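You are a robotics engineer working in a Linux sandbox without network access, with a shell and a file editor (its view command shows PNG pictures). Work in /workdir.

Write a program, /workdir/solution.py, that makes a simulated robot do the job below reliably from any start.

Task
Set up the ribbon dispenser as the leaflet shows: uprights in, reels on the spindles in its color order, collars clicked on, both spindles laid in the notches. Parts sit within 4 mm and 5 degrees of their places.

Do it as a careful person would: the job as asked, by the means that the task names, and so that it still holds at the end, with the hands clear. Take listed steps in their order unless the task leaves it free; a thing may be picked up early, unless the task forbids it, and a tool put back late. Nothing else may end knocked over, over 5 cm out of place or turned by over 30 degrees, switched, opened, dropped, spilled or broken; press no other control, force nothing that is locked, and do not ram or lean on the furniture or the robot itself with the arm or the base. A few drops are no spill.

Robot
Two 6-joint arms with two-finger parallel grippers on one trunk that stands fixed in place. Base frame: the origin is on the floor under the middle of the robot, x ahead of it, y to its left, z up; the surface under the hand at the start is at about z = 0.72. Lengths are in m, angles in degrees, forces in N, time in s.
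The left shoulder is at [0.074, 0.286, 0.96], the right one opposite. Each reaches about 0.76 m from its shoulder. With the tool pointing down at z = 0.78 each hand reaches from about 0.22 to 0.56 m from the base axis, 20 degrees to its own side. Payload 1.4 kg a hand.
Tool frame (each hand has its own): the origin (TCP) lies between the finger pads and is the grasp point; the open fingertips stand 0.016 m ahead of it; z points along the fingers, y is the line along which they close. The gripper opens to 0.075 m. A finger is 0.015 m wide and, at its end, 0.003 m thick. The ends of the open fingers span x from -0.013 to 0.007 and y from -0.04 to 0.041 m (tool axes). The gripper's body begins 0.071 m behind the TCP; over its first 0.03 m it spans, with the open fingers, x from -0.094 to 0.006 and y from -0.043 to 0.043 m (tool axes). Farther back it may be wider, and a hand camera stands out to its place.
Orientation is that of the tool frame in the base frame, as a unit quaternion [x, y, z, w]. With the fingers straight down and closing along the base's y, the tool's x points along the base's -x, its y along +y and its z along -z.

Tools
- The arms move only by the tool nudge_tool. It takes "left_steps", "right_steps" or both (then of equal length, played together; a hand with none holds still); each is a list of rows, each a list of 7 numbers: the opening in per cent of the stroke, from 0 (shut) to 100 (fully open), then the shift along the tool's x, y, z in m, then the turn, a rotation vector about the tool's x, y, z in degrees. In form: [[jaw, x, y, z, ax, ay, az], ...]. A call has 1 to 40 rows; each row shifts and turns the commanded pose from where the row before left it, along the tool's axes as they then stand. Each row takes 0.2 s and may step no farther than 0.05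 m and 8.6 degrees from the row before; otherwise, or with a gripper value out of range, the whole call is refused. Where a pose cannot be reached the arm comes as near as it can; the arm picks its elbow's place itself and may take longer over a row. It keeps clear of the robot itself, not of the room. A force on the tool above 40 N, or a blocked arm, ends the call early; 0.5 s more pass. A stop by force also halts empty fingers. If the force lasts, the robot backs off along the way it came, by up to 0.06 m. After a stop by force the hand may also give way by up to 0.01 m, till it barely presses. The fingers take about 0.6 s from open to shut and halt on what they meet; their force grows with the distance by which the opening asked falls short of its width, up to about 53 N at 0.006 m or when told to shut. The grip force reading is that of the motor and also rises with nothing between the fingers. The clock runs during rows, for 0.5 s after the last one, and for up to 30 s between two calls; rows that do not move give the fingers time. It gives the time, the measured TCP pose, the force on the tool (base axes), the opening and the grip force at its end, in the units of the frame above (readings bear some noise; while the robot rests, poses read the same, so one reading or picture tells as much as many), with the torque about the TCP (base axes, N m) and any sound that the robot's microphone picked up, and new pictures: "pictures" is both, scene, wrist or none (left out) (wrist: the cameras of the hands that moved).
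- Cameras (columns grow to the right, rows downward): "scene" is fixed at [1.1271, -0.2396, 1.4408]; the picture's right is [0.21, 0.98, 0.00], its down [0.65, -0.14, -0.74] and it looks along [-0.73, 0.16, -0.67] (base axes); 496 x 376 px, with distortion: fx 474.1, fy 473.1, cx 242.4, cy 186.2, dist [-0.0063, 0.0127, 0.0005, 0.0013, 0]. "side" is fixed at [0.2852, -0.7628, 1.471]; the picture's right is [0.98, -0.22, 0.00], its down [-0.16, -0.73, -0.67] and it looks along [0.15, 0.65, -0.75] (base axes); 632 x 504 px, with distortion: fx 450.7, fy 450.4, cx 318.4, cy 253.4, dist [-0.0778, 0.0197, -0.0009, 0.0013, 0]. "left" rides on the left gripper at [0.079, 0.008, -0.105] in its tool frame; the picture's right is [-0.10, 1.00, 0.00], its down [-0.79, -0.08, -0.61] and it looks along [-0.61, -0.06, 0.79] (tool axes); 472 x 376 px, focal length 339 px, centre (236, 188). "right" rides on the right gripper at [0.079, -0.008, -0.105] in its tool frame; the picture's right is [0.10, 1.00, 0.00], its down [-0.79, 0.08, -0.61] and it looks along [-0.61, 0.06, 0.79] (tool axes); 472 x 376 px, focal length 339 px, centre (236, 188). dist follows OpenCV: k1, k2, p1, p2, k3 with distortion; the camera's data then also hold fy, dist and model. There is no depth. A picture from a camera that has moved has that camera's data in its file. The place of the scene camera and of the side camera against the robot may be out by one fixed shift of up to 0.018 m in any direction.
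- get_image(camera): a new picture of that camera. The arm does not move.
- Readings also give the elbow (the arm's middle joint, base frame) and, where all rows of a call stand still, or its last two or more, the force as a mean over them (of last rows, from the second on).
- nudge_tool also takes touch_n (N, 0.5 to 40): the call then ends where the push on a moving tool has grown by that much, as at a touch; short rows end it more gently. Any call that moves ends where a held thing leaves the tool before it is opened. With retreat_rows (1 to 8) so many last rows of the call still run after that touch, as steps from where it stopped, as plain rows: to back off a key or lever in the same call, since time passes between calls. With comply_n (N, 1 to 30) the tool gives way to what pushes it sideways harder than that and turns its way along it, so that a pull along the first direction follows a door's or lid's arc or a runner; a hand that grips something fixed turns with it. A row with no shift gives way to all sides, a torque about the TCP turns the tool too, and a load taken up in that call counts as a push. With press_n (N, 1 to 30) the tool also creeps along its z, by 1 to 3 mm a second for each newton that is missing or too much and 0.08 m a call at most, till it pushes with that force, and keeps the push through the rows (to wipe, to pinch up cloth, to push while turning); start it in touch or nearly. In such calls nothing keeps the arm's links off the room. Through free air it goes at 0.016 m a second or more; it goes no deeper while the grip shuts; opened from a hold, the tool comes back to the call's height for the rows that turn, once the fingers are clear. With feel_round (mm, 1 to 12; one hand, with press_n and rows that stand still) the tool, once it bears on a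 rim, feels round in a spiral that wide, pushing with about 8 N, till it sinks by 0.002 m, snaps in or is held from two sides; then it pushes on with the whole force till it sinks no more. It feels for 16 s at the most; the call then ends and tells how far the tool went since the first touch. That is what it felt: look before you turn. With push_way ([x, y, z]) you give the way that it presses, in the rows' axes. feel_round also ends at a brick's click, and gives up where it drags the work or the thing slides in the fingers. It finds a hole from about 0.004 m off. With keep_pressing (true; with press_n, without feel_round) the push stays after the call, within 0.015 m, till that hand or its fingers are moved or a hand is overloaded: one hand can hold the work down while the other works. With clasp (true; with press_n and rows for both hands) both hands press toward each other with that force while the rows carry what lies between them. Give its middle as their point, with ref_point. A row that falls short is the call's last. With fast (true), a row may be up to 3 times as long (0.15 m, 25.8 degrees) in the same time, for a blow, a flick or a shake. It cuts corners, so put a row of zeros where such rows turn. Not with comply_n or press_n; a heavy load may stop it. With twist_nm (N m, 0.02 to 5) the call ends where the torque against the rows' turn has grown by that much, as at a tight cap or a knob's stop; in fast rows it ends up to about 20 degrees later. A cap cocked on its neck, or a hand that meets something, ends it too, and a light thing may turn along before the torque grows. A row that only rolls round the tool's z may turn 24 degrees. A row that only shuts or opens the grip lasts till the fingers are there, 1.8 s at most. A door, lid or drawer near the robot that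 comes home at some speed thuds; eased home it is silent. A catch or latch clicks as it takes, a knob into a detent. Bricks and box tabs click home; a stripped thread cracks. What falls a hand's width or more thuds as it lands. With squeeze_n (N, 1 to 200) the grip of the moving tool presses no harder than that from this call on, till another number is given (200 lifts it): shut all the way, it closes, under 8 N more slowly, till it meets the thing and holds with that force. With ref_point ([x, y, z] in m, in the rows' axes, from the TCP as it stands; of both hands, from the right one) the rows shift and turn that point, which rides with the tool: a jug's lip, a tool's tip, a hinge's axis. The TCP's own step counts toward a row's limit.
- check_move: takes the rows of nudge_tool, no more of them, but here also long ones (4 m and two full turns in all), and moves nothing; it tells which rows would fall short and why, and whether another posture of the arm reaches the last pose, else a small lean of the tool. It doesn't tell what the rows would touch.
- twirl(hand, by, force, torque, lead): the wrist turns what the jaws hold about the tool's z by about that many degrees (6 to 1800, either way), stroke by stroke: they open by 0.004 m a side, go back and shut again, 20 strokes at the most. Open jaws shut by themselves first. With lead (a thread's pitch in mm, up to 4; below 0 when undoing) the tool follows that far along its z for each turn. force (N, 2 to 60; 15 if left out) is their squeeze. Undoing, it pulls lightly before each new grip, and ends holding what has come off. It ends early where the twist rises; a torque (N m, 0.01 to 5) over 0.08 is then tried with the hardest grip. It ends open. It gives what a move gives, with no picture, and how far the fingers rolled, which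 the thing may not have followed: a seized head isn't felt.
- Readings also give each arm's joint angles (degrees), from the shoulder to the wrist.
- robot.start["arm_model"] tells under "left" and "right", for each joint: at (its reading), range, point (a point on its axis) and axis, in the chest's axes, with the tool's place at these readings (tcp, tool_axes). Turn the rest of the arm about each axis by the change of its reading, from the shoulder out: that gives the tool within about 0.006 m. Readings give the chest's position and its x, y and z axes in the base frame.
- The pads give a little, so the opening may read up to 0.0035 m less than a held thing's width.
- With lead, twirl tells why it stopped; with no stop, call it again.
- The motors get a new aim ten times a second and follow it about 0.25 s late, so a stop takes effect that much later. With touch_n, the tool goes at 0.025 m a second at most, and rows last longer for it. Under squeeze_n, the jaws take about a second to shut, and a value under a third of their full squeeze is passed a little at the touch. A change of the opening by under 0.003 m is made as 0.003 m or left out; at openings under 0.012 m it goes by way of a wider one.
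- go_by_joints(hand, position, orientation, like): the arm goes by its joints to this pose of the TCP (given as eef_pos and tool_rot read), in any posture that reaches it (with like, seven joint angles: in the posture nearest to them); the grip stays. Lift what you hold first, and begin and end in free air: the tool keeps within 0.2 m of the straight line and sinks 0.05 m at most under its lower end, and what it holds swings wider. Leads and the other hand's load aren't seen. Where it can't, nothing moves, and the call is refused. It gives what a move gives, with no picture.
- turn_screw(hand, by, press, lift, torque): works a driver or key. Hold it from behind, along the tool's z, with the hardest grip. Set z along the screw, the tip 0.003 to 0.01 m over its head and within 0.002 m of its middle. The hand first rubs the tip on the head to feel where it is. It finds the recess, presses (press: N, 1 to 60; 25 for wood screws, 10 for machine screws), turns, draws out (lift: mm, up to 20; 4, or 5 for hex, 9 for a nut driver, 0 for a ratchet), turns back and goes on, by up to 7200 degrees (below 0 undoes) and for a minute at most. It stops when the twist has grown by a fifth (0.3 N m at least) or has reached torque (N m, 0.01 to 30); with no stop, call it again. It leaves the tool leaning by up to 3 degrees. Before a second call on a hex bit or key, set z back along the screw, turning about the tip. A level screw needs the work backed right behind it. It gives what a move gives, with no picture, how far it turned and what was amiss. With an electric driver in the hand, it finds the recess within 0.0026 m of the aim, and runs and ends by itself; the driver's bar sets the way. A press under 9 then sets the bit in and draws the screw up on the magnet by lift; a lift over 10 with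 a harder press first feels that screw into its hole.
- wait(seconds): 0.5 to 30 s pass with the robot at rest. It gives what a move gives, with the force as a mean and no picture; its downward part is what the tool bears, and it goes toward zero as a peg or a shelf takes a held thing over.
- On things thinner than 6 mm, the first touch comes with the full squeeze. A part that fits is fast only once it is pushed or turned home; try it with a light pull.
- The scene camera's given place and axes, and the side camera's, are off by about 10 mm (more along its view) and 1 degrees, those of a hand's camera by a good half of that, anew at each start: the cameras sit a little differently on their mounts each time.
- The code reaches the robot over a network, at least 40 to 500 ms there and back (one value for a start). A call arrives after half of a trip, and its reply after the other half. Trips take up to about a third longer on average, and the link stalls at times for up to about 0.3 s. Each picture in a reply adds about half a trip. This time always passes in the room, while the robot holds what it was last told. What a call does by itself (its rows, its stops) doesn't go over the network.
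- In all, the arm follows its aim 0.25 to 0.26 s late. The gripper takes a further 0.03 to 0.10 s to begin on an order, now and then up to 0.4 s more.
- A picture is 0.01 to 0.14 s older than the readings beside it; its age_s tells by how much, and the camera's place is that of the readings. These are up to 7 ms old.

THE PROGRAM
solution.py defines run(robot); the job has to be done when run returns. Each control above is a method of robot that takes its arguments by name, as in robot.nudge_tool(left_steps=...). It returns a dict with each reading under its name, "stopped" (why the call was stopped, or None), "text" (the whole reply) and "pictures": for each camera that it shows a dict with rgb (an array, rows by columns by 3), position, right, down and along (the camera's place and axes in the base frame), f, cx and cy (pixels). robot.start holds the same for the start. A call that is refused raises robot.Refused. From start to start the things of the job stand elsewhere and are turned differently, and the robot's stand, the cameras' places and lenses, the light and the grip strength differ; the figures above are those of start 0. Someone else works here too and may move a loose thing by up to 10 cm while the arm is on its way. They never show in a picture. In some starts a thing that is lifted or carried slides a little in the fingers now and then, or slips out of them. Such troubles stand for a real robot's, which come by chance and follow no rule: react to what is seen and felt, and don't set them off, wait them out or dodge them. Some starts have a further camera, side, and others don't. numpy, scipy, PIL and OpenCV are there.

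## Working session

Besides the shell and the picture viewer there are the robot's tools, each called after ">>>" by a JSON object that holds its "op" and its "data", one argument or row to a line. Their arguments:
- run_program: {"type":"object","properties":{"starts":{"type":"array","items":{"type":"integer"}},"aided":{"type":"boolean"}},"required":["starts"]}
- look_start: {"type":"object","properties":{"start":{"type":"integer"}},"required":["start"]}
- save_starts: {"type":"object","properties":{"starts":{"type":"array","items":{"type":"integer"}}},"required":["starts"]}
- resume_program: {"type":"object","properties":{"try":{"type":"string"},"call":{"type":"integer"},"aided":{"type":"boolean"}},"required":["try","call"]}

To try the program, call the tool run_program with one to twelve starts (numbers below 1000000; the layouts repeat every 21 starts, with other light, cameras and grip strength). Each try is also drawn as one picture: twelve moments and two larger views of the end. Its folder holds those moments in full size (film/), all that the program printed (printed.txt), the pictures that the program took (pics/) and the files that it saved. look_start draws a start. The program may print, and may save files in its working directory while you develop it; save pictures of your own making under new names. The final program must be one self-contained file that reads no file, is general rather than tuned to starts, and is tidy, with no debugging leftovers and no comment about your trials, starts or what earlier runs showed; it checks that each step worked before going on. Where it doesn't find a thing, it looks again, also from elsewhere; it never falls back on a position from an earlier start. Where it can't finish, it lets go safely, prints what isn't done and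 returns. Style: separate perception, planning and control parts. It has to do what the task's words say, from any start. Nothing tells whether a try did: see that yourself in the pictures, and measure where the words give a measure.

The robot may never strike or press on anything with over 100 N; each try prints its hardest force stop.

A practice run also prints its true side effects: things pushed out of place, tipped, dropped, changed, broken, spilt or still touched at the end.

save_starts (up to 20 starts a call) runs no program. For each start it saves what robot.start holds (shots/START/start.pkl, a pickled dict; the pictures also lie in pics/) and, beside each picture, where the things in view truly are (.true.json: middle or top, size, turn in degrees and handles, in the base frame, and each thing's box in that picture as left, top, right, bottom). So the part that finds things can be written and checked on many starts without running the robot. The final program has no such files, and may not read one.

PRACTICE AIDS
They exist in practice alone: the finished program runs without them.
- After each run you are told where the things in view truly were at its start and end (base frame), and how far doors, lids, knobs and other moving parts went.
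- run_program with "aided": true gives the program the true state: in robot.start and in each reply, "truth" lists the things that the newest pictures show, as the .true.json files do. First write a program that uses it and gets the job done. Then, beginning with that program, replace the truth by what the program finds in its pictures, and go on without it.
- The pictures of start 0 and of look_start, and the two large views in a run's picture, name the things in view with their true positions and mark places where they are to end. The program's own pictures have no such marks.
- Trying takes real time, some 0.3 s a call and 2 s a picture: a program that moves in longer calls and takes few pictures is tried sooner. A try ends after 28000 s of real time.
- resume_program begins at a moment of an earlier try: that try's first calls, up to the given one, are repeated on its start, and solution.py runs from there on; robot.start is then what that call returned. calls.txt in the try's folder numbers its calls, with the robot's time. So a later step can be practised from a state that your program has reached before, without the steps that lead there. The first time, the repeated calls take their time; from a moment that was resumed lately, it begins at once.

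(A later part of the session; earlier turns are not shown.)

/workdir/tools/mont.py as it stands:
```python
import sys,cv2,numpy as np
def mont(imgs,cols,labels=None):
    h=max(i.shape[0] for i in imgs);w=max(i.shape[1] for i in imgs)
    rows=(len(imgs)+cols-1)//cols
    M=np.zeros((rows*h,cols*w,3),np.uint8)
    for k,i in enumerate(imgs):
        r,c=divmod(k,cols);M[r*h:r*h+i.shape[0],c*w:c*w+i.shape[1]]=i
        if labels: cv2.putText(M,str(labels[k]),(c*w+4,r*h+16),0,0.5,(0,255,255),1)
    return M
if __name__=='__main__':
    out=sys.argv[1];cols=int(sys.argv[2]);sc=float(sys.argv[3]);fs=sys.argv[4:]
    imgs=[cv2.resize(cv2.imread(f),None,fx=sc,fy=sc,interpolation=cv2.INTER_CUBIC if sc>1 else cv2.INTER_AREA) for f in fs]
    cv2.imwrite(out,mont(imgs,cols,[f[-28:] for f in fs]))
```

```bash
cd /workdir && cat src/a_geometry.py src/b_kit.py
```

```text
"""Sets up the ribbon dispenser: uprights in, reels and collars on the spindles, spindles in the notches.

The file has five parts: models (of the robot and of the kit), perception, planning, control and the job itself.
Lengths are in metres, angles in radians, poses are 4 x 4 matrices, and a small motion is a "twist": three shifts
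and a rotation vector.
"""
import cv2
import numpy as np
from scipy import ndimage
from scipy.spatial.transform import Rotation

MM = 1e-3
DEG = np.pi / 180
X, Y, Z = np.eye(3)
TABLE = 0.72
HANDS = ("left", "right")


class Failure(Exception):
    """A step did not work."""


# ======================================================================================================================
# Models: poses
# ======================================================================================================================

def shift(offset):
    """Pose(s) that only translate."""
    offset = np.asarray(offset, float)
    pose = np.tile(np.eye(4), offset.shape[:-1] + (1, 1))
    pose[..., :3, 3] = offset
    return pose


def turn(axis, angle):
    """Pose(s) that only rotate about a unit axis."""
    angle = np.asarray(angle, float)[..., None, None]
    cross = np.zeros((4, 4))
    cross[:3, :3] = np.cross(np.eye(3), axis)
    return np.eye(4) + np.sin(angle) * cross + (1 - np.cos(angle)) * (cross @ cross)


def from_twist(twist):
    pose = shift(twist[:3])
    pose[:3, :3] = Rotation.from_rotvec(twist[3:]).as_matrix()
    return pose


def twist_between(first, second):
    """The twist, in the axes of the first pose, that leads to the second."""
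    step = np.linalg.solve(first, second)
    return np.r_[step[:3, 3], Rotation.from_matrix(step[:3, :3]).as_rotvec()]


def adjoint(pose):
    """The matrix that takes a twist in a pose's own axes to those of its parent."""
    matrix = np.zeros((6, 6))
    matrix[:3, :3] = matrix[3:, 3:] = pose[:3, :3]
    matrix[:3, 3:] = np.cross(pose[:3, 3], pose[:3, :3].T).T
    return matrix


def transform(pose, points):
    return points @ pose[:3, :3].T + pose[:3, 3]


def spread(mm, degrees):
    """Standard deviations of a twist; each argument is one number or three."""
    return np.r_[np.ones(3) * mm * MM, np.ones(3) * degrees * DEG]


def norm(vectors):
    return np.linalg.norm(vectors, axis=-1)


def unit(vectors):
    return vectors / (norm(vectors)[..., None] + 1e-12)


def angle_between(first, second):
    return np.arccos(np.clip(np.sum(unit(first) * unit(second), axis=-1), -1, 1))


def degrees_from(first, last, step):
    return np.arange(first, last + step / 2, step) * DEG


inverse = np.linalg.inv


# ======================================================================================================================
# Models: the robot
# ======================================================================================================================

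STROKE = 0.075
SHOULDER_OFFSET, UPPER_ARM, FOREARM, WRIST = 0.02, 0.264, 0.2523, 0.074
ELBOW_CRANK = 13.755 * DEG
TOOL_OFFSET = np.array([0.044, 0.0, 0.1663])

# The outline of the finger on the tool's +y side as its hand's camera sees it: up the back, over the tip and down the
# far edge of the pad. y counts from the pad.
FINGER_OUTLINE = np.array([[6.56, 25.45, -55.98], [6.24, 7.47, -12.21], [6.27, 2.85, 13.66], [6.22, 0.43, 16.43],
                           [-7.36, -0.29, 13.13], [-57.9, 2.55, -45.05]]) * MM
# Cross-sections of a finger: z, least x, thickness. The greatest x is FINGER_FRONT all the way.
FINGER_SECTIONS = np.array([[16, -7, 2.8], [8, -12, 4], [0, -19, 5.4], [-12, -29, 7.5], [-24, -40, 12.5],
                            [-38, -52, 18], [-50, -70, 23], [-58, -92, 26], [-72, -92, 26]]) * MM
FINGER_FRONT = 6.5 * MM


class Kinematics:
    """The nominal geometry of one arm. A posture is its six moving joints; most methods take stacks of them."""

    def __init__(self, hand, start):
        model = start["arm_model"][hand]
        self.side = 1.0 if hand == "right" else -1.0
        self.root = np.array(start["chest position"]) + np.r_[model["point"][0][:2], 0.0]
        self.low, self.high = np.delete(model["range"], 2, axis=0).T * DEG
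        self.axes = np.array([self.side * Z, Y, Y, Y, self.side * X, self.side * Z])
        self.zeros = np.array([0, 0, -ELBOW_CRANK, ELBOW_CRANK, -np.pi / 2, 0])
        self.links = shift([self.root, SHOULDER_OFFSET * X, UPPER_ARM * Z, FOREARM * Z, WRIST * Z, 0 * Z, TOOL_OFFSET])

    def frames(self, posture, links=None):
        """The frames behind the six joints, and the tool's."""
        links = self.links if links is None else links
        frames = [np.eye(4)]
        for joint in range(6):
            frames.append(frames[-1] @ links[joint] @ turn(self.axes[joint], posture[..., joint] + self.zeros[joint]))
        return np.stack(frames[1:] + [frames[-1] @ links[6]], axis=-3)

    def tool(self, posture):
        return self.frames(posture)[..., 6, :, :]

    def solve(self, tool):
        """The elbow-up posture(s) for tool pose(s); not a number where there is none."""
        axes = tool[..., :3, :3]
        wrist = tool[..., :3, 3] - axes @ TOOL_OFFSET - self.root
        bearing = np.arctan2(wrist[..., 1], wrist[..., 0])
        rest = turn(Z, -bearing)[..., :3, :3] @ axes
        pitch = np.arctan2(rest[..., 0, 2], rest[..., 2, 2]) % (2 * np.pi)
        yaw = -np.arcsin(np.clip(rest[..., 1, 2], -1, 1))
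        roll = np.arctan2(rest[..., 1, 0], rest[..., 1, 1])
        out = norm(wrist[..., :2]) - SHOULDER_OFFSET - WRIST * np.sin(pitch)
        up = wrist[..., 2] - WRIST * np.cos(pitch)
        cosine = (out ** 2 + up ** 2 - UPPER_ARM ** 2 - FOREARM ** 2) / (2 * UPPER_ARM * FOREARM)
        bend = np.arccos(np.clip(cosine, -1, 1))
        shoulder = np.arctan2(out, up) - np.arctan2(FOREARM * np.sin(bend), UPPER_ARM + FOREARM * np.cos(bend))
        elbow = bend + ELBOW_CRANK
        posture = np.stack([self.side * bearing, shoulder, elbow, pitch - shoulder - elbow,
                            np.pi / 2 + self.side * yaw, self.side * roll], axis=-1)
        return np.where((np.abs(cosine) < 1)[..., None], posture, np.nan)

    def leeway(self, posture):
        """How far a posture is from the joints' stops and from those where the arm loses a freedom."""
        low = np.maximum(self.low, np.array([-100, -55, 24, -88, 10, -118]) * DEG)
        high = np.minimum(self.high, np.array([100, 110, 165, 88, 170, 118]) * DEG)
        return np.nan_to_num(np.minimum(posture - low, high - posture).min(axis=-1), nan=-1.0)

    def gravity(self, frames):
        """The torque of the arm's own weight about each joint, roughly."""
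        masses = ((1, 1.4, UPPER_ARM / 2 * Z), (2, 1.0, FOREARM / 2 * Z), (3, 0.5, np.array([-0.04, 0, 0.06])),
                  (4, 0.4, 0 * Z), (5, 0.7, np.array([0.006, 0, 0.08])))
        torques = np.zeros(6)
        for link, mass, middle in masses:
            levers = transform(frames[link], middle) - frames[:link + 1, :3, 3]
            axes = np.einsum("jab,jb->ja", frames[:link + 1, :3, :3], self.axes[:link + 1])
            torques[:link + 1] += np.sum(np.cross(levers, -9.81 * mass * Z) * axes, axis=1)
        return torques

    def balls(self, opening):
        """Balls that cover the arm: rows of frame number, x, y, z and radius."""
        rows = [[1, 0, 0, z, 0.042] for z in np.linspace(0.06, UPPER_ARM, 5)]
        rows += [[2, -0.058 * (1 - t), 0, FOREARM * t, 0.04] for t in np.linspace(0, 1, 7)]
        rows += [[3, -0.02, 0, 0.035, 0.033], [3, -0.066, 0, 0.07, 0.041], [4, 0, 0, 0, 0.035], [4, 0, 0, 0.03, 0.033]]
        rows += [[6, -0.044, 0, -0.11, 0.033], [6, -0.08, 0, -0.105, 0.021], [6, 0.09, -0.009 * self.side, -0.118, 0.021]]
        rows += [[6, x, -0.005 * self.side, -0.125, 0.011] for x in np.linspace(-0.005, 0.06, 5)]
        rows += [[6, x, y, -0.081, 0.013] for x in np.linspace(-0.083, -0.005, 5) for y in np.linspace(-0.04, 0.04, 5)]
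        for z, back, thickness in FINGER_SECTIONS:
            radius = thickness / 2
            count = int((FINGER_FRONT - back) / max(0.8 * thickness, 0.007)) + 2
            rows += [[6, x, sign * (opening / 2 + radius), min(z, 0.0164 - radius), radius] for sign in (-1, 1)
                     for x in np.linspace(back + radius, FINGER_FRONT - radius, count)]
        return np.array(rows)


# ======================================================================================================================
# Models: the kit
# ======================================================================================================================

# The leaflet's colour order, from each spindle's head to its collar: first the back spindle, then the front one.
COLOUR_ORDER = (("orange", "yellow", "green", "teal", "blue"), ("red", "pink", "white", "purple", "black"))
# The colour of each reel's label, relative to that of its card rim.
LABEL_TINTS = {"red": (0.79, 0.30, 0.38), "pink": (1.04, 0.73, 0.95), "white": (1.04, 1.07, 1.14),
               "purple": (0.58, 0.39, 0.86), "black": (0.27, 0.28, 0.33), "orange": (0.95, 0.58, 0.27),
               "yellow": (1.05, 0.96, 0.39), "green": (0.27, 0.57, 0.37), "teal": (0.35, 0.72, 0.82),
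               "blue": (0.29, 0.43, 0.87)}

BASE_LENGTH, BASE_WIDTH, BASE_HEIGHT = 0.22, 0.16, 0.022
SLOT_OFFSET, SLOT_LENGTH, SLOT_WIDTH = 0.08, 0.092, 0.011
UPRIGHT_LENGTH, UPRIGHT_THICKNESS, UPRIGHT_HEIGHT = 0.13, 0.01, 0.078
TENON_LENGTH, TENON_HEIGHT = 0.09, 0.016
NOTCH_OFFSET, NOTCH_WIDTH, NOTCH_DEPTH, NOTCH_MOUTH, NOTCH_FLARE = 0.036, 0.011, 0.02, 0.022, 0.007
RACK_LENGTH, RACK_PITCH, RACK_FLOOR, RACK_HEIGHT = 0.1, 0.044, 0.006, 0.02
STAND_SIDE, STAND_HEIGHT, STAND_BORE = 0.07, 0.028, 0.0055
REEL_RADIUS, REEL_HEIGHT, REEL_BORE, LABEL_INNER, LABEL_OUTER = 0.029, 0.026, 0.0076, 0.013, 0.025
COLLAR_RADIUS, COLLAR_HEIGHT, COLLAR_BORE = 0.015, 0.012, 0.005
SPINDLE_LENGTH, STUB_LENGTH, HEAD_HEIGHT, ROD_LENGTH = 0.189, 0.02, 0.008, 0.132
PIN_RADIUS, HEAD_RADIUS, ROD_RADIUS = 0.0048, 0.016, 0.006
ROD_START = STUB_LENGTH + HEAD_HEIGHT
ROD_END = ROD_START + ROD_LENGTH
EDGE_STEP = 3.5 * MM


def box(low, high):
    """A convex solid as rows of outward normal and offset; all solids have fourteen rows."""
    faces = np.c_[np.r_[np.eye(3), -np.eye(3)], np.r_[-np.array(high), low]]
    return np.resize(faces, (14, 4))


def drum(radius, bottom, top):
    angles = np.arange(12) * np.pi / 6
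    wall = np.c_[np.cos(angles), np.sin(angles), np.zeros(12), np.full(12, -0.966 * radius)]
    return np.r_[wall, [[0, 0, 1, -top], [0, 0, -1, bottom]]]


def line_edge(start, end, brighter=(0, 0, 0)):
    """Samples of a straight edge: rows of point, piece of the edge and way to its brighter side (zero if unknown)."""
    start, end = np.array(start, float), np.array(end, float)
    count = max(1, int(norm(end - start) / EDGE_STEP))
    piece = (end - start) / count
    return np.c_[start + (np.arange(count)[:, None] + 0.5) * piece, np.tile(np.r_[piece, brighter], (count, 1))]


def round_edge(radius, height, brighter_outside=0):
    count = max(14, int(2 * np.pi * radius / EDGE_STEP))
    outward = turn(Z, np.arange(count) * 2 * np.pi / count)[:, :3, 0]
    return np.c_[outward * radius + height * Z, np.cross(Z, outward) * 2 * np.pi * radius / count,
                 outward * brighter_outside]


def square_edge(middle, length, width, brighter_outside=0):
    corners = np.array(middle) + np.array([[1, -1, 0], [1, 1, 0], [-1, 1, 0], [-1, -1, 0]]) * [length / 2, width / 2, 0]
    return np.concatenate([line_edge(a, b, unit(np.cross(b - a, Z)) * brighter_outside)
                           for a, b in zip(corners, np.roll(corners, -1, axis=0))])


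class Shape:
    """A kind of part, with its origin under its middle and z up. Drums (radius, bottom, top) lie on the z axis."""

    def __init__(self, kind, edges, boxes=(), drums=()):
        self.kind = kind
        self.fixed_edges = np.concatenate(edges)
        self.drums = drums
        self.solids = np.array([box(*corners) for corners in boxes] + [drum(*sizes) for sizes in drums])
        self.skin = np.concatenate([self.fixed_edges[::3, :3]] + [self.flanks(eye)[::3, :3] for eye in (X, Y)])
        self.middle = (self.skin.min(axis=0) + self.skin.max(axis=0)) / 2 * Z
        self.radius = norm(self.skin - self.middle).max()

    def flanks(self, eye):
        """The outline of the drums' walls as seen from a point."""
        edges = [np.zeros((0, 9))]
        for radius, bottom, top in self.drums:
            grazing = np.arccos(min(1.0, radius / (norm(eye[:2]) + 1e-9)))
            for foot in radius * turn(Z, np.arctan2(eye[1], eye[0]) + np.array([-grazing, grazing]))[:, :3, 0]:
                edges.append(line_edge(foot + bottom * Z, foot + top * Z))
        return np.concatenate(edges)

    def edges(self, eye):
        return np.r_[self.fixed_edges, self.flanks(eye)]


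def base_shape():
    top = BASE_HEIGHT * Z
    edges = [square_edge(top, BASE_LENGTH, BASE_WIDTH), square_edge(0 * Z, BASE_LENGTH, BASE_WIDTH)[::4]]
    edges += [square_edge(top + sign * SLOT_OFFSET * X, SLOT_WIDTH, SLOT_LENGTH, 1) for sign in (-1, 1)]
    half = np.array([BASE_LENGTH, BASE_WIDTH, 0]) / 2
    return Shape("base", edges, boxes=[(-half, half + top)])


def stand_shape():
    top = STAND_HEIGHT * Z
    half = np.array([STAND_SIDE, STAND_SIDE, 0]) / 2
    edges = [square_edge(top, STAND_SIDE, STAND_SIDE), square_edge(0 * Z, STAND_SIDE, STAND_SIDE)[::2],
             round_edge(STAND_BORE, STAND_HEIGHT, 1)]
    edges += [line_edge(half * [a, b, 0], half * [a, b, 0] + top) for a in (-1, 1) for b in (-1, 1)]
    return Shape("stand", edges, boxes=[(-half, half + top)])


def upright_shape():
    end, top, side, floor = UPRIGHT_LENGTH / 2, UPRIGHT_HEIGHT, UPRIGHT_THICKNESS / 2, UPRIGHT_HEIGHT - NOTCH_DEPTH
    inner, outer = NOTCH_OFFSET - NOTCH_WIDTH / 2, NOTCH_OFFSET + NOTCH_WIDTH / 2
    inner_lip, outer_lip = NOTCH_OFFSET - NOTCH_MOUTH / 2, NOTCH_OFFSET + NOTCH_MOUTH / 2
    half = [(TENON_LENGTH / 2, 0), (TENON_LENGTH / 2, TENON_HEIGHT), (end, TENON_HEIGHT), (end, top), (outer_lip, top),
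            (outer, top - NOTCH_FLARE), (outer, floor), (inner, floor), (inner, top - NOTCH_FLARE), (inner_lip, top)]
    profile = np.array([[x, 0, z] for x, z in half] + [[-x, 0, z] for x, z in half[::-1]])
    edges = [line_edge(a + y * Y, b + y * Y) for a, b in zip(profile, np.roll(profile, -1, axis=0)) for y in (-side, side)]
    edges += [line_edge(corner - side * Y, corner + side * Y) for corner in profile if corner[2] == top]
    spans = [(-TENON_LENGTH / 2, TENON_LENGTH / 2, 0, floor), (-end, end, TENON_HEIGHT, floor),
             (-end, -outer_lip, TENON_HEIGHT, top), (-inner_lip, inner_lip, TENON_HEIGHT, top),
             (outer_lip, end, TENON_HEIGHT, top)]
    return Shape("upright", edges, boxes=[((a, -side, c), (b, side, d)) for a, b, c, d in spans])


def reel_shape(pale_label):
    label = -1 if pale_label else 1
    rings = ((REEL_BORE, 1), (LABEL_INNER, -label), (LABEL_OUTER, label), (REEL_RADIUS, -1))
    edges = [round_edge(radius, height, side) for radius, side in rings for height in (0, REEL_HEIGHT)]
    card = 1.5 * MM
    return Shape("reel", edges, drums=[(REEL_RADIUS, 0, card), (REEL_RADIUS - 2 * MM, 0, REEL_HEIGHT),
                                       (REEL_RADIUS, REEL_HEIGHT - card, REEL_HEIGHT)])


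def collar_shape():
    edges = [round_edge(radius, height) for radius in (COLLAR_BORE, COLLAR_RADIUS) for height in (0, COLLAR_HEIGHT)]
    return Shape("collar", edges, drums=[(COLLAR_RADIUS, 0, COLLAR_HEIGHT)])


def spindle_shape():
    edges = [round_edge(HEAD_RADIUS, STUB_LENGTH), round_edge(HEAD_RADIUS, ROD_START), round_edge(PIN_RADIUS, 0),
             round_edge(PIN_RADIUS, SPINDLE_LENGTH)]
    return Shape("spindle", edges, drums=[(PIN_RADIUS, 0, STUB_LENGTH), (HEAD_RADIUS, STUB_LENGTH, ROD_START),
                                          (ROD_RADIUS, ROD_START, ROD_END), (PIN_RADIUS, ROD_END, SPINDLE_LENGTH)])


BASE, STAND, UPRIGHT, COLLAR, SPINDLE = base_shape(), stand_shape(), upright_shape(), collar_shape(), spindle_shape()
REEL, WHITE_REEL = reel_shape(False), reel_shape(True)
```

```bash
cd /workdir && cat src/c_estimate.py; cat tools/dv.py tools/truth.py tools/show.py; cat exp/base.py
```

```text
# ======================================================================================================================
# Perception: one estimate of the arms' errors, the cameras' places and the parts' poses
# ======================================================================================================================

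class Estimate:
    """The joint uncertainty of all that is estimated, kept by a Kalman filter. Each owner keeps its own mean."""

    def __init__(self):
        self.cov = np.zeros((0, 0))
        self.owners = []

    def enrol(self, owner, sigmas):
        known = len(self.cov)
        self.cov = np.pad(self.cov, (0, len(sigmas)))
        self.owners.append(owner)
        span = slice(known, len(self.cov))
        self.forget(span, sigmas)
        return span

    def forget(self, span, sigmas):
        self.cov[span] = self.cov[:, span] = 0
        self.cov[span, span] = np.diag(np.square(sigmas))

    def widen(self, span, block):
        """A Jacobian with respect to one owner's errors as one with respect to all."""
        full = np.zeros((6, len(self.cov)))
        full[:, span] = block
        return full

    def update(self, jacobian, residual, noise):
        gain = self.cov @ jacobian.T @ inverse(jacobian @ self.cov @ jacobian.T + noise)
        keep = np.eye(len(self.cov)) - gain @ jacobian
        self.cov = keep @ self.cov @ keep.T + gain @ noise @ gain.T
        step = gain @ residual
        for owner in self.owners:
            owner.correct(step[owner.span])


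class Stance:
    """What an arm reads at one moment; slack tells to which side its first joint's play hangs."""

    def __init__(self, hand, reply, slack):
        self.posture = np.delete(reply[hand + "_joint angles"], 2) * DEG
        self.tool = shift(reply[hand + "_eef_pos"])
        self.tool[:3, :3] = Rotation.from_quat(reply[hand + "_tool_rot"]).as_matrix()
        self.opening = reply[hand + "_width"]
        self.force = np.array(reply[hand + "_ft_force"])
        self.slack = slack


class Arm:
    """Where an arm truly is. Its errors: a twist for each link; sag, play and a passing drift for each joint."""

    SAG, PLAY, DRIFT = slice(42, 48), slice(48, 54), slice(54, 60)
    DRIFT_SIZE = np.array([0.06, 0.05, 0.07, 0.1, 0.1, 0.12]) * DEG

    def __init__(self, hand, start, estimate):
        self.hand, self.estimate = hand, estimate
        self.model = Kinematics(hand, start)
        self.stance = Stance(hand, start, 0.0)
        self.errors = np.r_[np.zeros(42), [0, 0.05, 0.05, 0.2, 0.2, 0.2], np.full(6, 0.12), np.zeros(6)] * DEG
        links = [spread(0.7 if joint else 4, 0.45 + np.abs(axis) * zero_error)
                 for joint, (axis, zero_error) in enumerate(zip(self.model.axes, (0.7, 0.4, 0.4, 1.5, 2, 2)))]
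        self.sigmas = np.concatenate(links + [spread(0.8, 0.5), np.array([0, 0.04, 0.05, 0.2, 0.3, 0.3]) * DEG,
                                              np.full(6, 0.06 * DEG), self.DRIFT_SIZE])
        self.span = estimate.enrol(self, self.sigmas)
        self.mount = inverse(self.stance.tool) @ given_pose(start["pictures"][hand])

    def correct(self, step):
        self.errors = self.errors + step

    def read(self, reply):
        stance = Stance(self.hand, reply, self.stance.slack)
        travel = stance.posture - self.stance.posture
        stance.slack = np.clip(stance.slack - travel[0] / (0.15 * DEG), -1, 1)
        self.stance = stance
        self.fade_drift(np.exp(-norm(travel) / (40 * DEG)))

    def fade_drift(self, kept):
        drift = np.arange(self.span.start, self.span.stop)[self.DRIFT]
        self.errors[self.DRIFT] *= kept
        self.estimate.cov[drift] *= kept
        self.estimate.cov[:, drift] *= kept
        self.estimate.cov[drift, drift] += (1 - kept ** 2) * self.DRIFT_SIZE ** 2

    def loads(self, posture, slack):
        """Each joint's torque, and the side to which its play hangs."""
        torques = self.model.gravity(self.model.frames(posture))
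        return torques, np.r_[slack, np.tanh(torques[1:] / [0.3, 0.3, 0.1, 0.08, 0.02])]

    def true_frames(self, posture, slack):
        torques, sides = self.loads(posture, slack)
        links = self.model.links @ np.array([from_twist(twist) for twist in self.errors[:42].reshape(7, 6)])
        bent = posture + self.errors[self.SAG] * torques + self.errors[self.PLAY] * sides + self.errors[self.DRIFT]
        return self.model.frames(bent, links), links

    def pose(self, stance=None):
        """The tool's true pose."""
        stance = stance or self.stance
        frames, _ = self.true_frames(stance.posture, stance.slack)
        return frames[6] @ inverse(self.model.tool(stance.posture)) @ stance.tool

    def jacobian(self, stance=None):
        stance = stance or self.stance
        frames, links = self.true_frames(stance.posture, stance.slack)
        seats = [adjoint(before @ link) for before, link in zip([np.eye(4), *frames[:6]], links)]
        joints = np.array([seat[:, 3:] @ axis for seat, axis in zip(seats, self.model.axes)]).T
        torques, sides = self.loads(stance.posture, stance.slack)
        return self.estimate.widen(self.span, np.hstack(seats + [joints * torques, joints * sides, joints]))

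    def zero_errors(self):
        """By about how much each joint stands beyond its reading."""
        return np.sum(self.errors[:36].reshape(6, 6)[:, 3:] * self.model.axes, axis=1)

    def reading_for(self, tool, slack=0.0):
        """The posture that the motors read when the tool truly has this pose."""
        posture = self.model.solve(tool) - self.zero_errors()
        for _ in range(3):
            frames, _ = self.true_frames(posture, slack)
            joints = np.array([adjoint(inverse(frames[6]) @ frame)[:, 3:] @ axis
                               for frame, axis in zip(frames, self.model.axes)]).T
            error = twist_between(frames[6], tool)
            posture = posture + np.linalg.solve(joints.T @ joints + 1e-5 * np.eye(6), joints.T @ error)
        return posture


class Placed:
    """Something with an uncertain pose on its parent: a hand, another thing, or (None) the room."""

    def __init__(self, estimate, pose, sigmas):
        self.estimate, self.parent, self.local = estimate, None, pose
        self.sigmas = sigmas
        self.span = estimate.enrol(self, sigmas)

    def correct(self, step):
        self.local = self.local @ from_twist(step)

    def place(self, local, sigmas, parent=None):
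        self.parent, self.local, self.sigmas = parent, local, sigmas
        self.estimate.forget(self.span, sigmas)

    def loosen(self, sigmas):
        self.estimate.cov[self.span, self.span] += np.diag(np.square(sigmas))

    def pose(self, stance=None):
        return self.parent.pose(stance) @ self.local if self.parent else self.local

    def jacobian(self, stance=None):
        own = self.estimate.widen(self.span, adjoint(self.pose(stance)))
        return own + self.parent.jacobian(stance) if self.parent else own

    def rests_on(self, other):
        return self is other or self.parent is other or (isinstance(self.parent, Placed) and self.parent.rests_on(other))


class Thing(Placed):
    """A part of the kit."""

    def __init__(self, estimate, name, shape, pose, sigmas):
        super().__init__(estimate, pose, sigmas)
        self.name, self.shape = name, shape

    def middle(self):
        return transform(self.pose(), self.shape.middle)

    def solids(self):
        return self.shape.solids @ inverse(self.pose())


# ======================================================================================================================
# Perception: pictures, and fitting a shape's edges to them
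# ======================================================================================================================

# Brightness and two colour differences, from red, green and blue.
OPPONENTS = np.array([[0.33, 0.8, -0.45], [0.34, 0.0, 0.9], [0.33, -0.8, -0.45]], np.float32)


def given_pose(picture):
    pose = shift(picture["position"])
    pose[:3, :3] = Rotation.from_matrix(np.c_[picture["right"], picture["down"], picture["along"]]).as_matrix()
    return pose


def sample(image, pixels, method=cv2.INTER_LINEAR, border=cv2.BORDER_REPLICATE):
    pixels = np.clip(pixels, -1e4, 1e4).astype(np.float32)
    return cv2.remap(image, pixels[..., 0], pixels[..., 1], method, borderMode=border)


class View:
    """One picture, with the camera that took it: a hand's, or one that is fixed in the room."""

    def __init__(self, picture, camera, arms):
        self.camera = camera
        self.stance = camera.stance if camera in arms else None
        self.rgb = np.ascontiguousarray(picture["rgb"])
        self.channels = cv2.GaussianBlur(self.rgb.astype(np.float32), (0, 0), 0.6) @ OPPONENTS
        self.focal = np.array([picture["f"], picture.get("fy", picture["f"])])
        self.centre = np.array([picture["cx"], picture["cy"]]) - 0.5
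        self.distortion = picture.get("dist")
        self.open = np.ones(self.rgb.shape[:2], np.uint8)
        self.open[:3] = self.open[-3:] = self.open[:, :3] = self.open[:, -3:] = 0

    def pose(self):
        return self.camera.pose(self.stance) @ self.camera.mount if self.stance else self.camera.pose()

    def jacobian(self):
        return self.camera.jacobian(self.stance)

    def project(self, points):
        """Pixels of points given in the camera's frame; far outside the picture for those that it cannot see."""
        flat = np.clip(points[..., :2] / np.maximum(points[..., 2:], 1e-6), -50, 50)
        if self.distortion is not None:
            k1, k2, p1, p2, k3 = self.distortion
            x, y = flat[..., 0], flat[..., 1]
            square = x * x + y * y
            radial = 1 + square * (k1 + square * (k2 + square * k3))
            bent = np.stack([x * radial + 2 * p1 * x * y + p2 * (square + 2 * x * x),
                             y * radial + 2 * p2 * x * y + p1 * (square + 2 * y * y)], axis=-1)
            flat = np.where(square[..., None] < 1.3, bent, flat)
        return flat * self.focal + self.centre

    def pixels(self, points):
        return self.project(transform(inverse(self.pose()), points))

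    def shows(self, pixels):
        return sample(self.open, pixels, cv2.INTER_NEAREST, cv2.BORDER_CONSTANT) > 0

    def mask_robot(self, arms):
        """Mark the pixels that show the robot."""
        for arm in arms:
            if arm is self.camera:
                self.mask_fingers()
                continue
            balls = arm.model.balls(arm.stance.opening)
            frames = (inverse(self.pose()) @ arm.true_frames(arm.stance.posture, 0.0)[0])[balls[:, 0].astype(int)]
            centres = np.einsum("nab,nb->na", frames[:, :3, :3], balls[:, 1:4]) + frames[:, :3, 3]
            for centre, pixel, radius in zip(centres, self.project(centres), balls[:, 4]):
                if centre[2] > 0.5 * norm(centre):
                    size = (radius + 3 * MM) * self.focal[0] * norm(centre) / centre[2] ** 2
                    cv2.circle(self.open, (int(pixel[0]), int(pixel[1])), int(size) + 2, 0, -1)

    def mask_fingers(self):
        root = np.array([[-60, 0, -75], [6.5, 0, -85], [6.5, 27, -85], [6.5, 27, -61]]) * MM
        finger = np.r_[FINGER_OUTLINE, root] + self.stance.opening / 2 * Y
        rail = np.array([[6.5, -65, -58], [6.5, 65, -58], [6.5, 65, -100], [6.5, -65, -100]]) * MM
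        for outline in (finger, finger * [1, -1, 1], rail):
            corners = self.project(transform(inverse(self.camera.mount), outline)).round().astype(np.int32)
            cv2.fillPoly(self.open, [corners], 0)
            cv2.polylines(self.open, [corners], True, 0, 7)

    def edge_strength(self, pixels, normals, signs, offsets):
        """How strong an edge is at each offset (half a pixel apart) along each normal, from 0 up."""
        offsets = np.r_[offsets[0] - [1, 0.5], offsets, offsets[-1] + [0.5, 1]]
        line = pixels[:, None] + normals[:, None] * offsets[:, None]
        along = (normals[:, ::-1] * [1, -1])[:, None]
        profiles = sum(sample(self.channels, line + along * aside, cv2.INTER_CUBIC) for aside in (-1, 0, 1)) / 3
        slope = (profiles[:, 4:] + profiles[:, 3:-1] - profiles[:, 1:-3] - profiles[:, :-4]) / 2
        strength = norm(slope) / (profiles[..., 0].mean(axis=1, keepdims=True) + 40)
        wrong_way = slope[..., 0] * signs[:, None] < 0
        return strength * np.where(wrong_way, 0.1, 1) * self.shows(line[:, 2:-2])


def hidden(eye, points, solids):
    """Which points have one of the solids between them and the eye."""
    if not len(solids):
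        return np.zeros(len(points), bool)
    at_eye = solids[..., :3] @ eye + solids[..., 3] + 0.25 * MM
    at_points = np.einsum("sfa,na->nsf", solids[..., :3], points) + solids[..., 3] + 0.25 * MM
    crossing = at_eye / np.where(at_eye == at_points, 1e-12, at_eye - at_points)
    entry = np.where(at_eye >= at_points, crossing, 0).max(axis=-1).clip(min=0)
    leaving = np.where(at_eye < at_points, crossing, 1).min(axis=-1).clip(max=1)
    return (entry < leaving).any(axis=-1)


class EdgeFit:
    """Fits a shape's pose in a camera's frame to the edges in its picture.

    Afterwards, amount tells how much of the shape's edges should show (in pairs of pixels), share how many of those
    were found, and information how well they fix the pose.
    """

    FAINT = 0.03

    def __init__(self, view, shape, pose, cov, screens=()):
        self.view, self.shape, self.screens = view, shape, screens
        self.prior, self.cov = pose, cov + np.diag(spread(0.02, 0.02) ** 2)
        self.pose, self.information, self.share, self.amount = pose, np.zeros((6, 6)), 0.0, 0.0
        for width in (1.0, 0.4, 0.2):
            if self.linearise():
                self.search(width)
        for reach in (2.5, 2.0, 2.0):
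            if self.linearise():
                self.refine(reach)

    def linearise(self):
        """Find the visible edges, and how each moves across itself with the pose."""
        eye = inverse(self.pose)[:3, 3]
        edges = self.shape.edges(eye)
        edges = edges[self.view.shows(self.view.project(transform(self.pose, edges[None, :, :3])))[0]]
        edges = edges[~hidden(eye, edges[:, :3], self.shape.solids)]
        edges = edges[~hidden(np.zeros(3), transform(self.pose, edges[:, :3]), self.screens)]
        points, small = edges[:, :3], 1e-5
        self.pixels = self.view.project(transform(self.pose, points))

        def flow(motion):
            return (self.view.project(transform(self.pose, points + small * motion)) - self.pixels) / small

        pieces = flow(edges[:, 3:6])
        self.normals = unit(pieces)[:, ::-1] * [1, -1]
        self.weights = np.minimum(norm(pieces) / 2, 1.5)
        self.signs = np.sign(np.sum(flow(edges[:, 6:]) * self.normals, axis=1))
        motions = [X, Y, Z] + [np.cross(axis, points) for axis in (X, Y, Z)]
        self.slopes = np.array([np.sum(flow(motion) * self.normals, axis=1) for motion in motions]).T
        self.amount = self.weights.sum()
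        return len(points) >= 6

    def search(self, width):
        """Move to the pose under which most edges lie, by sampling poses and closing in on the best."""
        cov = self.cov * width ** 2
        reach = min(3 * np.sqrt(np.sum(self.slopes @ cov * self.slopes, axis=1).mean()), 60)
        if reach < 1.5:
            return
        offsets = np.arange(-np.ceil(reach), np.ceil(reach) + 0.1, 0.5)
        strength = self.view.edge_strength(self.pixels, self.normals, self.signs, offsets)
        strength = strength / (strength + 4 * self.FAINT)
        here, stiffness = twist_between(self.prior, self.pose), inverse(self.cov)
        rows, mean, dice = np.arange(len(strength)), np.zeros(6), np.random.default_rng(0)
        for blur in np.geomspace(max(reach / 5, 1.0), 1.0, 7):
            smooth = np.pad(ndimage.gaussian_filter1d(strength, blur, axis=1), ((0, 0), (1, 1)))
            steps = mean + dice.standard_normal((500, 6)) @ np.linalg.cholesky(cov).T
            columns = np.clip(np.rint((steps @ self.slopes.T - offsets[0]) * 2) + 1, 0, len(offsets) + 1).astype(int)
            scores = smooth[rows, columns] @ self.weights / self.amount
            scores -= 0.002 * np.sum((here + steps) @ stiffness * (here + steps), axis=1)
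            best = steps[np.argsort(-scores)[:35]]
            mean, cov = best.mean(axis=0), 1.2 * np.cov(best.T) + 0.05 * cov
        self.pose = self.pose @ from_twist(mean)

    def refine(self, reach):
        """Pull the edges onto the nearest ones in the picture."""
        offsets = np.arange(-reach, reach + 0.1, 0.5)
        strength = self.view.edge_strength(self.pixels, self.normals, self.signs, offsets)
        before, peak, after = strength[:, :-2], strength[:, 1:-1], strength[:, 2:]
        merit = np.sqrt(peak) * np.exp(-0.5 * (offsets[1:-1] / (0.7 * reach)) ** 2)
        merit *= (peak >= before) & (peak > after) & (peak > self.FAINT) & (np.minimum(before, after) > 0)
        pick = np.arange(len(merit)), merit.argmax(axis=1)
        gaps = offsets[1:-1][pick[1]] + 0.25 * (after - before)[pick] / ((2 * peak - before - after)[pick] + 1e-6)
        found = merit[pick] > 0
        gaps = np.where(found, gaps, 0)
        trust = self.weights * found / (0.35 ** 2 + (0.8 * self.FAINT / (peak[pick] + 1e-6)) ** 2)
        here, stiffness, step = twist_between(self.prior, self.pose), inverse(self.cov), np.zeros(6)
        for scale in (1.5, 1.0, 0.7, 0.6):
            weights = trust / (1 + ((gaps - self.slopes @ step) / scale) ** 2) ** 2
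            self.information = self.slopes.T @ (self.slopes * weights[:, None])
            step = np.linalg.solve(self.information + stiffness, self.slopes.T @ (weights * gaps) - stiffness @ here)
        self.share = self.weights @ (found & (np.abs(gaps - self.slopes @ step) < 0.8)) / self.amount
        self.pose = self.pose @ from_twist(step)

    def measurement(self):
        """What the picture alone tells: the twist from the expected pose, and its covariance."""
        stiffness, step = inverse(self.cov), twist_between(self.prior, self.pose)
        noise = inverse(self.information + 0.01 * stiffness)
        sight = inverse(self.pose)[:3, 3] - self.shape.middle
        pixel = norm(sight) / self.view.focal[0]
        bias = np.diag(np.r_[np.full(3, 0.15 * pixel), np.full(3, 0.3 * pixel / self.shape.radius)] ** 2)
        bias[:3, :3] += np.outer(sight, sight) * (0.2 * pixel / self.shape.radius) ** 2
        return step + noise @ stiffness @ step, 4 * noise + bias


class Fingers:
    """The outline of a gripper's fingers at some opening, as a shape to fit."""

    solids = ()

    def __init__(self, opening):
        self.outlines = [(FINGER_OUTLINE + opening / 2 * Y) * [1, sign, 1] for sign in (1, -1)]

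    def edges(self, _):
        edges = []
        for corners, outside in zip(self.outlines, (Y, -Y)):
            for start, end, brighter in zip(corners, corners[1:], (outside, outside, Z, -outside, -outside)):
                edges.append(line_edge(0.92 * start + 0.08 * end, 0.08 * start + 0.92 * end, brighter))
        return np.concatenate(edges)


def find_mount(arm, views):
    """Where a hand's camera truly sits, from pictures of its fingers; None if they did not show clearly."""
    tool = inverse(arm.mount)
    lever = adjoint(arm.mount)
    cov = lever @ np.diag(spread([4.5, 4.5, 8], 0.45) ** 2) @ lever.T
    fits = [EdgeFit(view, Fingers(view.stance.opening), tool, cov) for view in views]
    start = max(fits, key=lambda fit: fit.share).pose
    fits = [EdgeFit(view, Fingers(view.stance.opening), start, 0.05 * cov) for view in views]
    fits = [fit for fit in fits if fit.share > 0.5]
    if not fits:
        return None
    information = sum(fit.information for fit in fits) + inverse(cov)
    pull = sum(fit.information @ twist_between(start, fit.pose) for fit in fits) + inverse(cov) @ twist_between(start, tool)
    return inverse(start @ from_twist(np.linalg.solve(information, pull)))


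import os;os.environ['OPENBLAS_NUM_THREADS']='1'
import sys,glob,pickle,time
sys.path.insert(0,'/workdir/tools')
from mont import mont
def load(parts='abcdefghij',subst={}):
    g={}
    for f in sorted(glob.glob('/workdir/src/[%s]_*.py'%parts)):exec(compile(open(f).read(),f,'exec'),g)
    return g
G=load();globals().update({k:v for k,v in G.items() if not k.startswith('__')})
np.set_printoptions(precision=2,suppress=True,linewidth=170)
def overlay(view,items,sc=2,mask=False):
    im=view.rgb[...,::-1].copy()
    if mask: im[view.open==0]//=2
    im=cv2.resize(im,None,fx=sc,fy=sc,interpolation=cv2.INTER_CUBIC)
    for shape,rel,col in items:
        eye=inverse(rel)[:3,3];e=shape.edges(eye)[:,:3];e=e[~hidden(eye,e,shape.solids)]
        for u,v in (view.project(transform(rel,e))+0.5)*sc:
            if 1<=u<im.shape[1]-1 and 1<=v<im.shape[0]-1: im[int(v-.5):int(v+1.5),int(u-.5):int(u+1.5)]=col
    return im
import json,glob,pickle,os
def things(s):
    out={}
    for f in glob.glob(f'/workdir/shots/{s}/pics/*.true.json'):
        d=json.load(open(f))
        for t in d['things']:
            out[(t['name'],tuple(t.get('centre',t.get('top',[]))))]=t
    return list(out.values())
if __name__=='__main__':
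  for s in range(40):
    if not os.path.exists(f'/workdir/shots/{s}'):continue
    T=things(s); st=pickle.load(open(f'/workdir/shots/{s}/start.pkl','rb'))
    print('==',s,list(st['pictures']),st['chest position'],st['pictures']['scene']['position'],{c:p['rgb'].shape[:2] for c,p in st['pictures'].items()},st['pictures']['left']['f'])
    r=[t for t in T if t['name']=='satin reel']
    print('  reels',len(r),' '.join('(%.2f,%.2f)'%tuple(t['centre'][:2])+('T%d'%t['tilt'] if t['tilt'] else '') for t in r))
    print('  ',' | '.join('%s %s y%d t%d'%(t['name'].split()[-1],t['centre'],t['yaw'],t['tilt']) for t in sorted(T,key=lambda t:t['name']) if t['name']!='satin reel'))
from vis0 import *
run,tag,cols,sc=sys.argv[1:5];L=pickle.load(open(run+'/log.pkl','rb'));ims=[];lab=[]
for i,(t,k,r) in enumerate(L):
    if (t==tag or str(i) in tag.split(',')) and r.get('pictures'):
        for c,p in r['pictures'].items(): ims.append(cv2.resize(p['rgb'][...,::-1],(int(472*float(sc)),int(376*float(sc))),interpolation=cv2.INTER_CUBIC));lab.append(f'{i} {c} {t}')
cv2.imwrite('v/'+(sys.argv[5] if len(sys.argv)>5 else 'a')+'.jpg',mont(ims,int(cols),lab))
import numpy as np, pickle, time, os
from scipy.spatial.transform import Rotation as Rot
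np.set_printoptions(precision=4,suppress=True,linewidth=170)
SIGN={'right':1.0,'left':-1.0}
def rx(a): return Rot.from_euler('x',a,degrees=True).as_matrix()
def ry(a): return Rot.from_euler('y',a,degrees=True).as_matrix()
def rz(a): return Rot.from_euler('z',a,degrees=True).as_matrix()
def rv(R): return Rot.from_matrix(R).as_rotvec(degrees=True)
def rm(v): return Rot.from_rotvec(v,degrees=True).as_matrix()
TOOL=np.array([0.044,0,0.1663]); L1,L2,L3=0.264,0.2523,0.074
LO=np.array([-148,-88,2,-88,2,-118.]);HI=np.array([173,118,175,88,178,118.])
def root(h): return np.array([0.06,-0.3*SIGN[h],0.96])
def fk(h,q):
    s=SIGN[h];A=rz(s*q[0]);ez=np.array([0,0,1.])
    p=root(h)+A@(np.array([0.02,0,0])+ry(q[1])@ez*L1+ry(q[1]+q[2]-13.755)@ez*L2+ry(q[1]+q[2]+q[3])@ez*L3)
    R=A@ry(q[1]+q[2]+q[3])@rx(s*(q[4]-90))@rz(s*q[5])
    return p+R@TOOL,R
def ik(h,p,R):
    s=SIGN[h];W=p-R@TOOL-root(h);az=np.degrees(np.arctan2(W[1],W[0]))
    phi,b,c=Rot.from_matrix(rz(-az)@R).as_euler('YXZ',degrees=True); phi%=360
    r=np.hypot(W[0],W[1])-0.02-L3*np.sin(np.radians(phi));z=W[2]-L3*np.cos(np.radians(phi))
    d=np.hypot(r,z);ce=(d*d-L1*L1-L2*L2)/(2*L1*L2)
    if abs(ce)>1: return None
    e=np.arccos(ce);q2=np.degrees(np.arctan2(r,z)-np.arctan2(L2*np.sin(e),L1+L2*np.cos(e)));q3=np.degrees(e)+13.755
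    q=np.array([s*az,q2,q3,phi-q2-q3,90+s*b,s*c])
    return q if np.all(q>=LO)&np.all(q<=HI) else None
def down(az=0,tilt=0,roll=0): return rz(az)@ry(180-tilt)@rz(roll)
class Bot:
    def __init__(s,robot):
        s.r=robot;s.log=[('start',None,robot.start)];s.last=robot.start
        s.cmd={h:s.pose(h) for h in SIGN};s.jaw={h:100 for h in SIGN}
    def pose(s,h): return np.array(s.last[h+'_eef_pos']),Rot.from_quat(s.last[h+'_tool_rot']).as_matrix()
    def q(s,h): return np.delete(s.last[h+'_joint angles'],2)
    def call(s,name,tag='',**k):
        t=time.time();r=getattr(s.r,name)(**k)
        s.last={**s.last,**r};s.log.append((tag,dict(k,name=name,cmd=dict(s.cmd),real=time.time()-t),dict(s.last,pictures=r.get('pictures'))));return r
    def rows(s,h,p,R,step=0.04,turn=7.0):
        p0,R0=s.cmd[h];w=rv(R0.T@R);n=max(1,int(np.ceil(max(np.linalg.norm(p-p0)/step,np.linalg.norm(w)/turn))))
        out=[]
        for i in range(n):
            Ri=R0@rm(w*i/n);out.append([s.jaw[h],*map(float,Ri.T@(p-p0)/n),*map(float,w/n)])
        s.cmd[h]=(np.array(p,float),R);return out
    def move(s,h,p,R,tag='',step=0.04,turn=7.0,still=0,**k):
        rows=s.rows(h,np.array(p,float),R,step,turn)+[[s.jaw[h],0,0,0,0,0,0]]*still
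        for i in range(0,len(rows),40):
            r=s.call('nudge_tool',tag,**{h+'_steps':rows[i:i+40]},**k)
            if r['stopped']:break
        s.show(h,tag,r);return r
    def grip(s,h,jaw,n=3,tag='grip',**k):
        s.jaw[h]=jaw;r=s.call('nudge_tool',tag,**{h+'_steps':[[jaw,0,0,0,0,0,0]]*n},**k);s.show(h,tag,r);return r
    def show(s,h,tag,r):
        p,R=s.pose(h);pc,Rc=s.cmd[h];qc=ik(h,pc,Rc)
        print(len(s.log)-1,tag,h,'t',s.last['clock'],'p',p,'dp',((p-pc)*1e3).round(1),'dq',None if qc is None else (s.q(h)-qc).round(1),'F',s.last[h+'_ft_force'],'w',s.last[h+'_width'],s.last[h+'_grip_force'],r['stopped'],{k:v for k,v in r.items() if 'sound' in k or 'heard' in k} or '')
    def pic(s,c,tag=''): return s.call('get_image',tag,camera=c)['pictures'][c]
    def save(s): pickle.dump(s.log,open('log.pkl','wb'))
def run(robot):
    b=Bot(robot)
    try: main(b)
    finally: b.save()
```

```bash
cd /workdir && python3 tools/mont.py v/a.jpg 2 1.3 start0/pics/000_scene.png start0/pics/000_side.png start0/pics/000_left.png start0/pics/000_right.png; cat exp/e3.py; cat tools/vis0.py | head -50; python3 tools/show.py runs/006_start3 obj 4 0.9 b
```

```text
def main(b):
    b.show=lambda *a:0
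    b.move('left',[0.50,0.33,0.90],down(0,12),'park')
    b.move('right',[0.45,-0.02,0.86],down(30,5),'park')
    for j in (100,80,60,40,20,0,100):
        b.jaw={h:j for h in SIGN}
        b.call('nudge_tool','fing',left_steps=[[j,0,0,0,0,0,0]]*3,right_steps=[[j,0,0,0,0,0,0]]*3,pictures='wrist')
    if abs(b.log[0][2]['truth'][1]['centre'][0]-0.277)>0.0005: return
    def look(h,tgt,dist,az,tilt,side,roll,tag='obj'):
        R=down(az,tilt)@rx(side)@rz(roll);al=R@np.array([-0.42,0.04*SIGN[h],0.9]);p=np.array(tgt)-al*dist-R@np.array([0.079,-0.008*SIGN[h],-0.105])
        if ik(h,p,R) is None or p[2]<0.79: print('no',tgt,p);return
        b.move(h,p,R,tag,still=1,pictures='wrist')
    b.move('right',[0.40,-0.2,0.92],down(0,15),'park')
    for a in [([0.42,0.26,0.74],0.35,-10,0,0,0),([0.33,0.31,0.76],0.3,0,-10,0,0),([0.32,0.31,0.77],0.28,0,-25,0,0),([0.30,0.30,0.77],0.28,0,0,20,60),([0.30,0.30,0.77],0.28,0,0,-20,-60),([0.28,0.31,0.77],0.26,0,10,0,0),([0.42,0.23,0.745],0.2,-10,0,0,0),([0.48,0.2,0.745],0.25,-10,20,0,0),([0.55,0.37,0.73],0.25,0,15,0,80),([0.55,0.37,0.73],0.19,0,15,0,80),([0.55,0.3,0.73],0.33,0,15,0,0),([0.5,0.1,0.74],0.3,-25,5,0,0),([0.5,0.11,0.74],0.19,-25,10,0,-50)]:
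        look('left',*a)
    b.move('left',[0.40,0.22,0.92],down(-10,15),'park')
    look('right',[0.5,0.03,0.74],0.33,30,5,0,0)
    b.move('right',[0.40,-0.12,0.86],down(0,0),'park')
    look('left',[0.42,-0.12,0.95],0.42,-60,60,0,0,'grip')
    look('left',[0.42,-0.12,0.95],0.36,-55,65,0,0,'grip')
    for az in (30,75,120,-30,-60):
        b.move('right',[0.40,-0.12,0.86],down(az,0),'park');b.pic('left','grip')
    b.pic('side','grip');b.pic('scene','grip')
import sys,pickle,cv2,numpy as np
sys.path.insert(0,'/workdir/exp');sys.path.insert(0,'/workdir/tools')
from base import *
from scipy.optimize import least_squares
from mont import mont
def camR(p): 
    M=np.c_[p['right'],p['down'],p['along']];u,_,v=np.linalg.svd(M);return u@v
def proj(X,C,R,f=339.,cx=236.,cy=188.):
    d=(X-C)@R;return np.stack([cx+f*d[...,0]/d[...,2],cy+f*d[...,1]/d[...,2]],-1)
def samp(img,uv):
    uv=uv.astype(np.float32);return cv2.remap(img,uv[...,0],uv[...,1],cv2.INTER_CUBIC,borderMode=cv2.BORDER_REPLICATE)
def rings(rgb):
    hsv=cv2.cvtColor(cv2.GaussianBlur(rgb,(0,0),0.8),cv2.COLOR_RGB2HSV);H,S,V=[hsv[...,i].astype(int) for i in range(3)]
    out={}
    for k,(h,dh,s) in {0:(178,6,120),1:(172,9,55),3:(142,14,70),5:(13,4,150),6:(25,5,130),7:(65,14,70),8:(90,10,80),9:(112,10,90)}.items():
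        m=((abs((H-h+90)%180-90)<=dh)&(S>s)&(V>75)).astype(np.uint8)
        cs,hi=cv2.findContours(m,cv2.RETR_CCOMP,cv2.CHAIN_APPROX_NONE)
        for c,hh in zip(cs,hi[0] if hi is not None else []):
            if hh[3]>=0 or hh[2]<0 or len(c)<40:continue
            e=cv2.fitEllipse(c);a=np.radians(e[2]);A=np.array([[np.cos(a),-np.sin(a)],[np.sin(a),np.cos(a)]])*np.array(e[1])/2
            r=np.linalg.norm((c[:,0]-e[0])@np.linalg.inv(A).T,axis=1)
            if np.abs(r-1).max()*min(e[1])/2>1.6: continue
            t=np.linspace(0,2*np.pi,60,endpoint=False);u=np.c_[np.cos(t),np.sin(t)];P=u@A.T+e[0];N=u@np.linalg.inv(A);N/=np.linalg.norm(N,axis=1)[:,None]
            o=np.arange(-2.5,3.01,0.1);pr=samp(cv2.GaussianBlur(rgb.astype(np.float32),(0,0),0.6),P[:,None]+N[:,None]*o[None,:,None]).min(2)
            g=pr[:,10:]-pr[:,:-10];P=P+N*o[5:-5][g.argmax(1)][:,None]
            out[k]=P
    return out
def c_(a):return np.cos(np.radians(a))
def s_(a):return np.sin(np.radians(a))
def rx(a):return np.array([[1,0,0],[0,c_(a),-s_(a)],[0,s_(a),c_(a)]])
def ry(a):return np.array([[c_(a),0,s_(a)],[0,1,0],[-s_(a),0,c_(a)]])
def rz(a):return np.array([[c_(a),-s_(a),0],[s_(a),c_(a),0],[0,0,1]])
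def chain(h,q):
    s=SIGN[h];A=rz(s*q[0]);ez=np.array([0,0,1.]);n=A[:,1]
    p1=root(h)+A[:,0]*0.02;p2=p1+A@ry(q[1])@ez*L1;p3=p2+A@ry(q[1]+q[2]-13.755)@ez*L2;B=A@ry(q[1:4].sum());W=p3+B@ez*L3
    R=B@rx(s*(q[4]-90))@rz(s*q[5])
    return np.array([root(h),p1,p2,p3,W,W]),np.array([s*ez,n,n,n,s*B[:,0],s*R[:,2]]),W+R@TOOL,R
def grav(h,q):
    P,A,t,R=chain(h,q);ms=[(1,1.4,(P[1]+P[2])/2),(2,1.0,(P[2]+P[3])/2),(3,0.5,(P[3]+P[4])/2),(4,0.4,P[4]),(5,0.7,P[4]+R@[0.012,0,0.08])]
    return np.array([sum(A[j]@np.cross(c-P[j],[0,0,-9.81*m]) for l,m,c in ms if l>=j) for j in range(6)])
```

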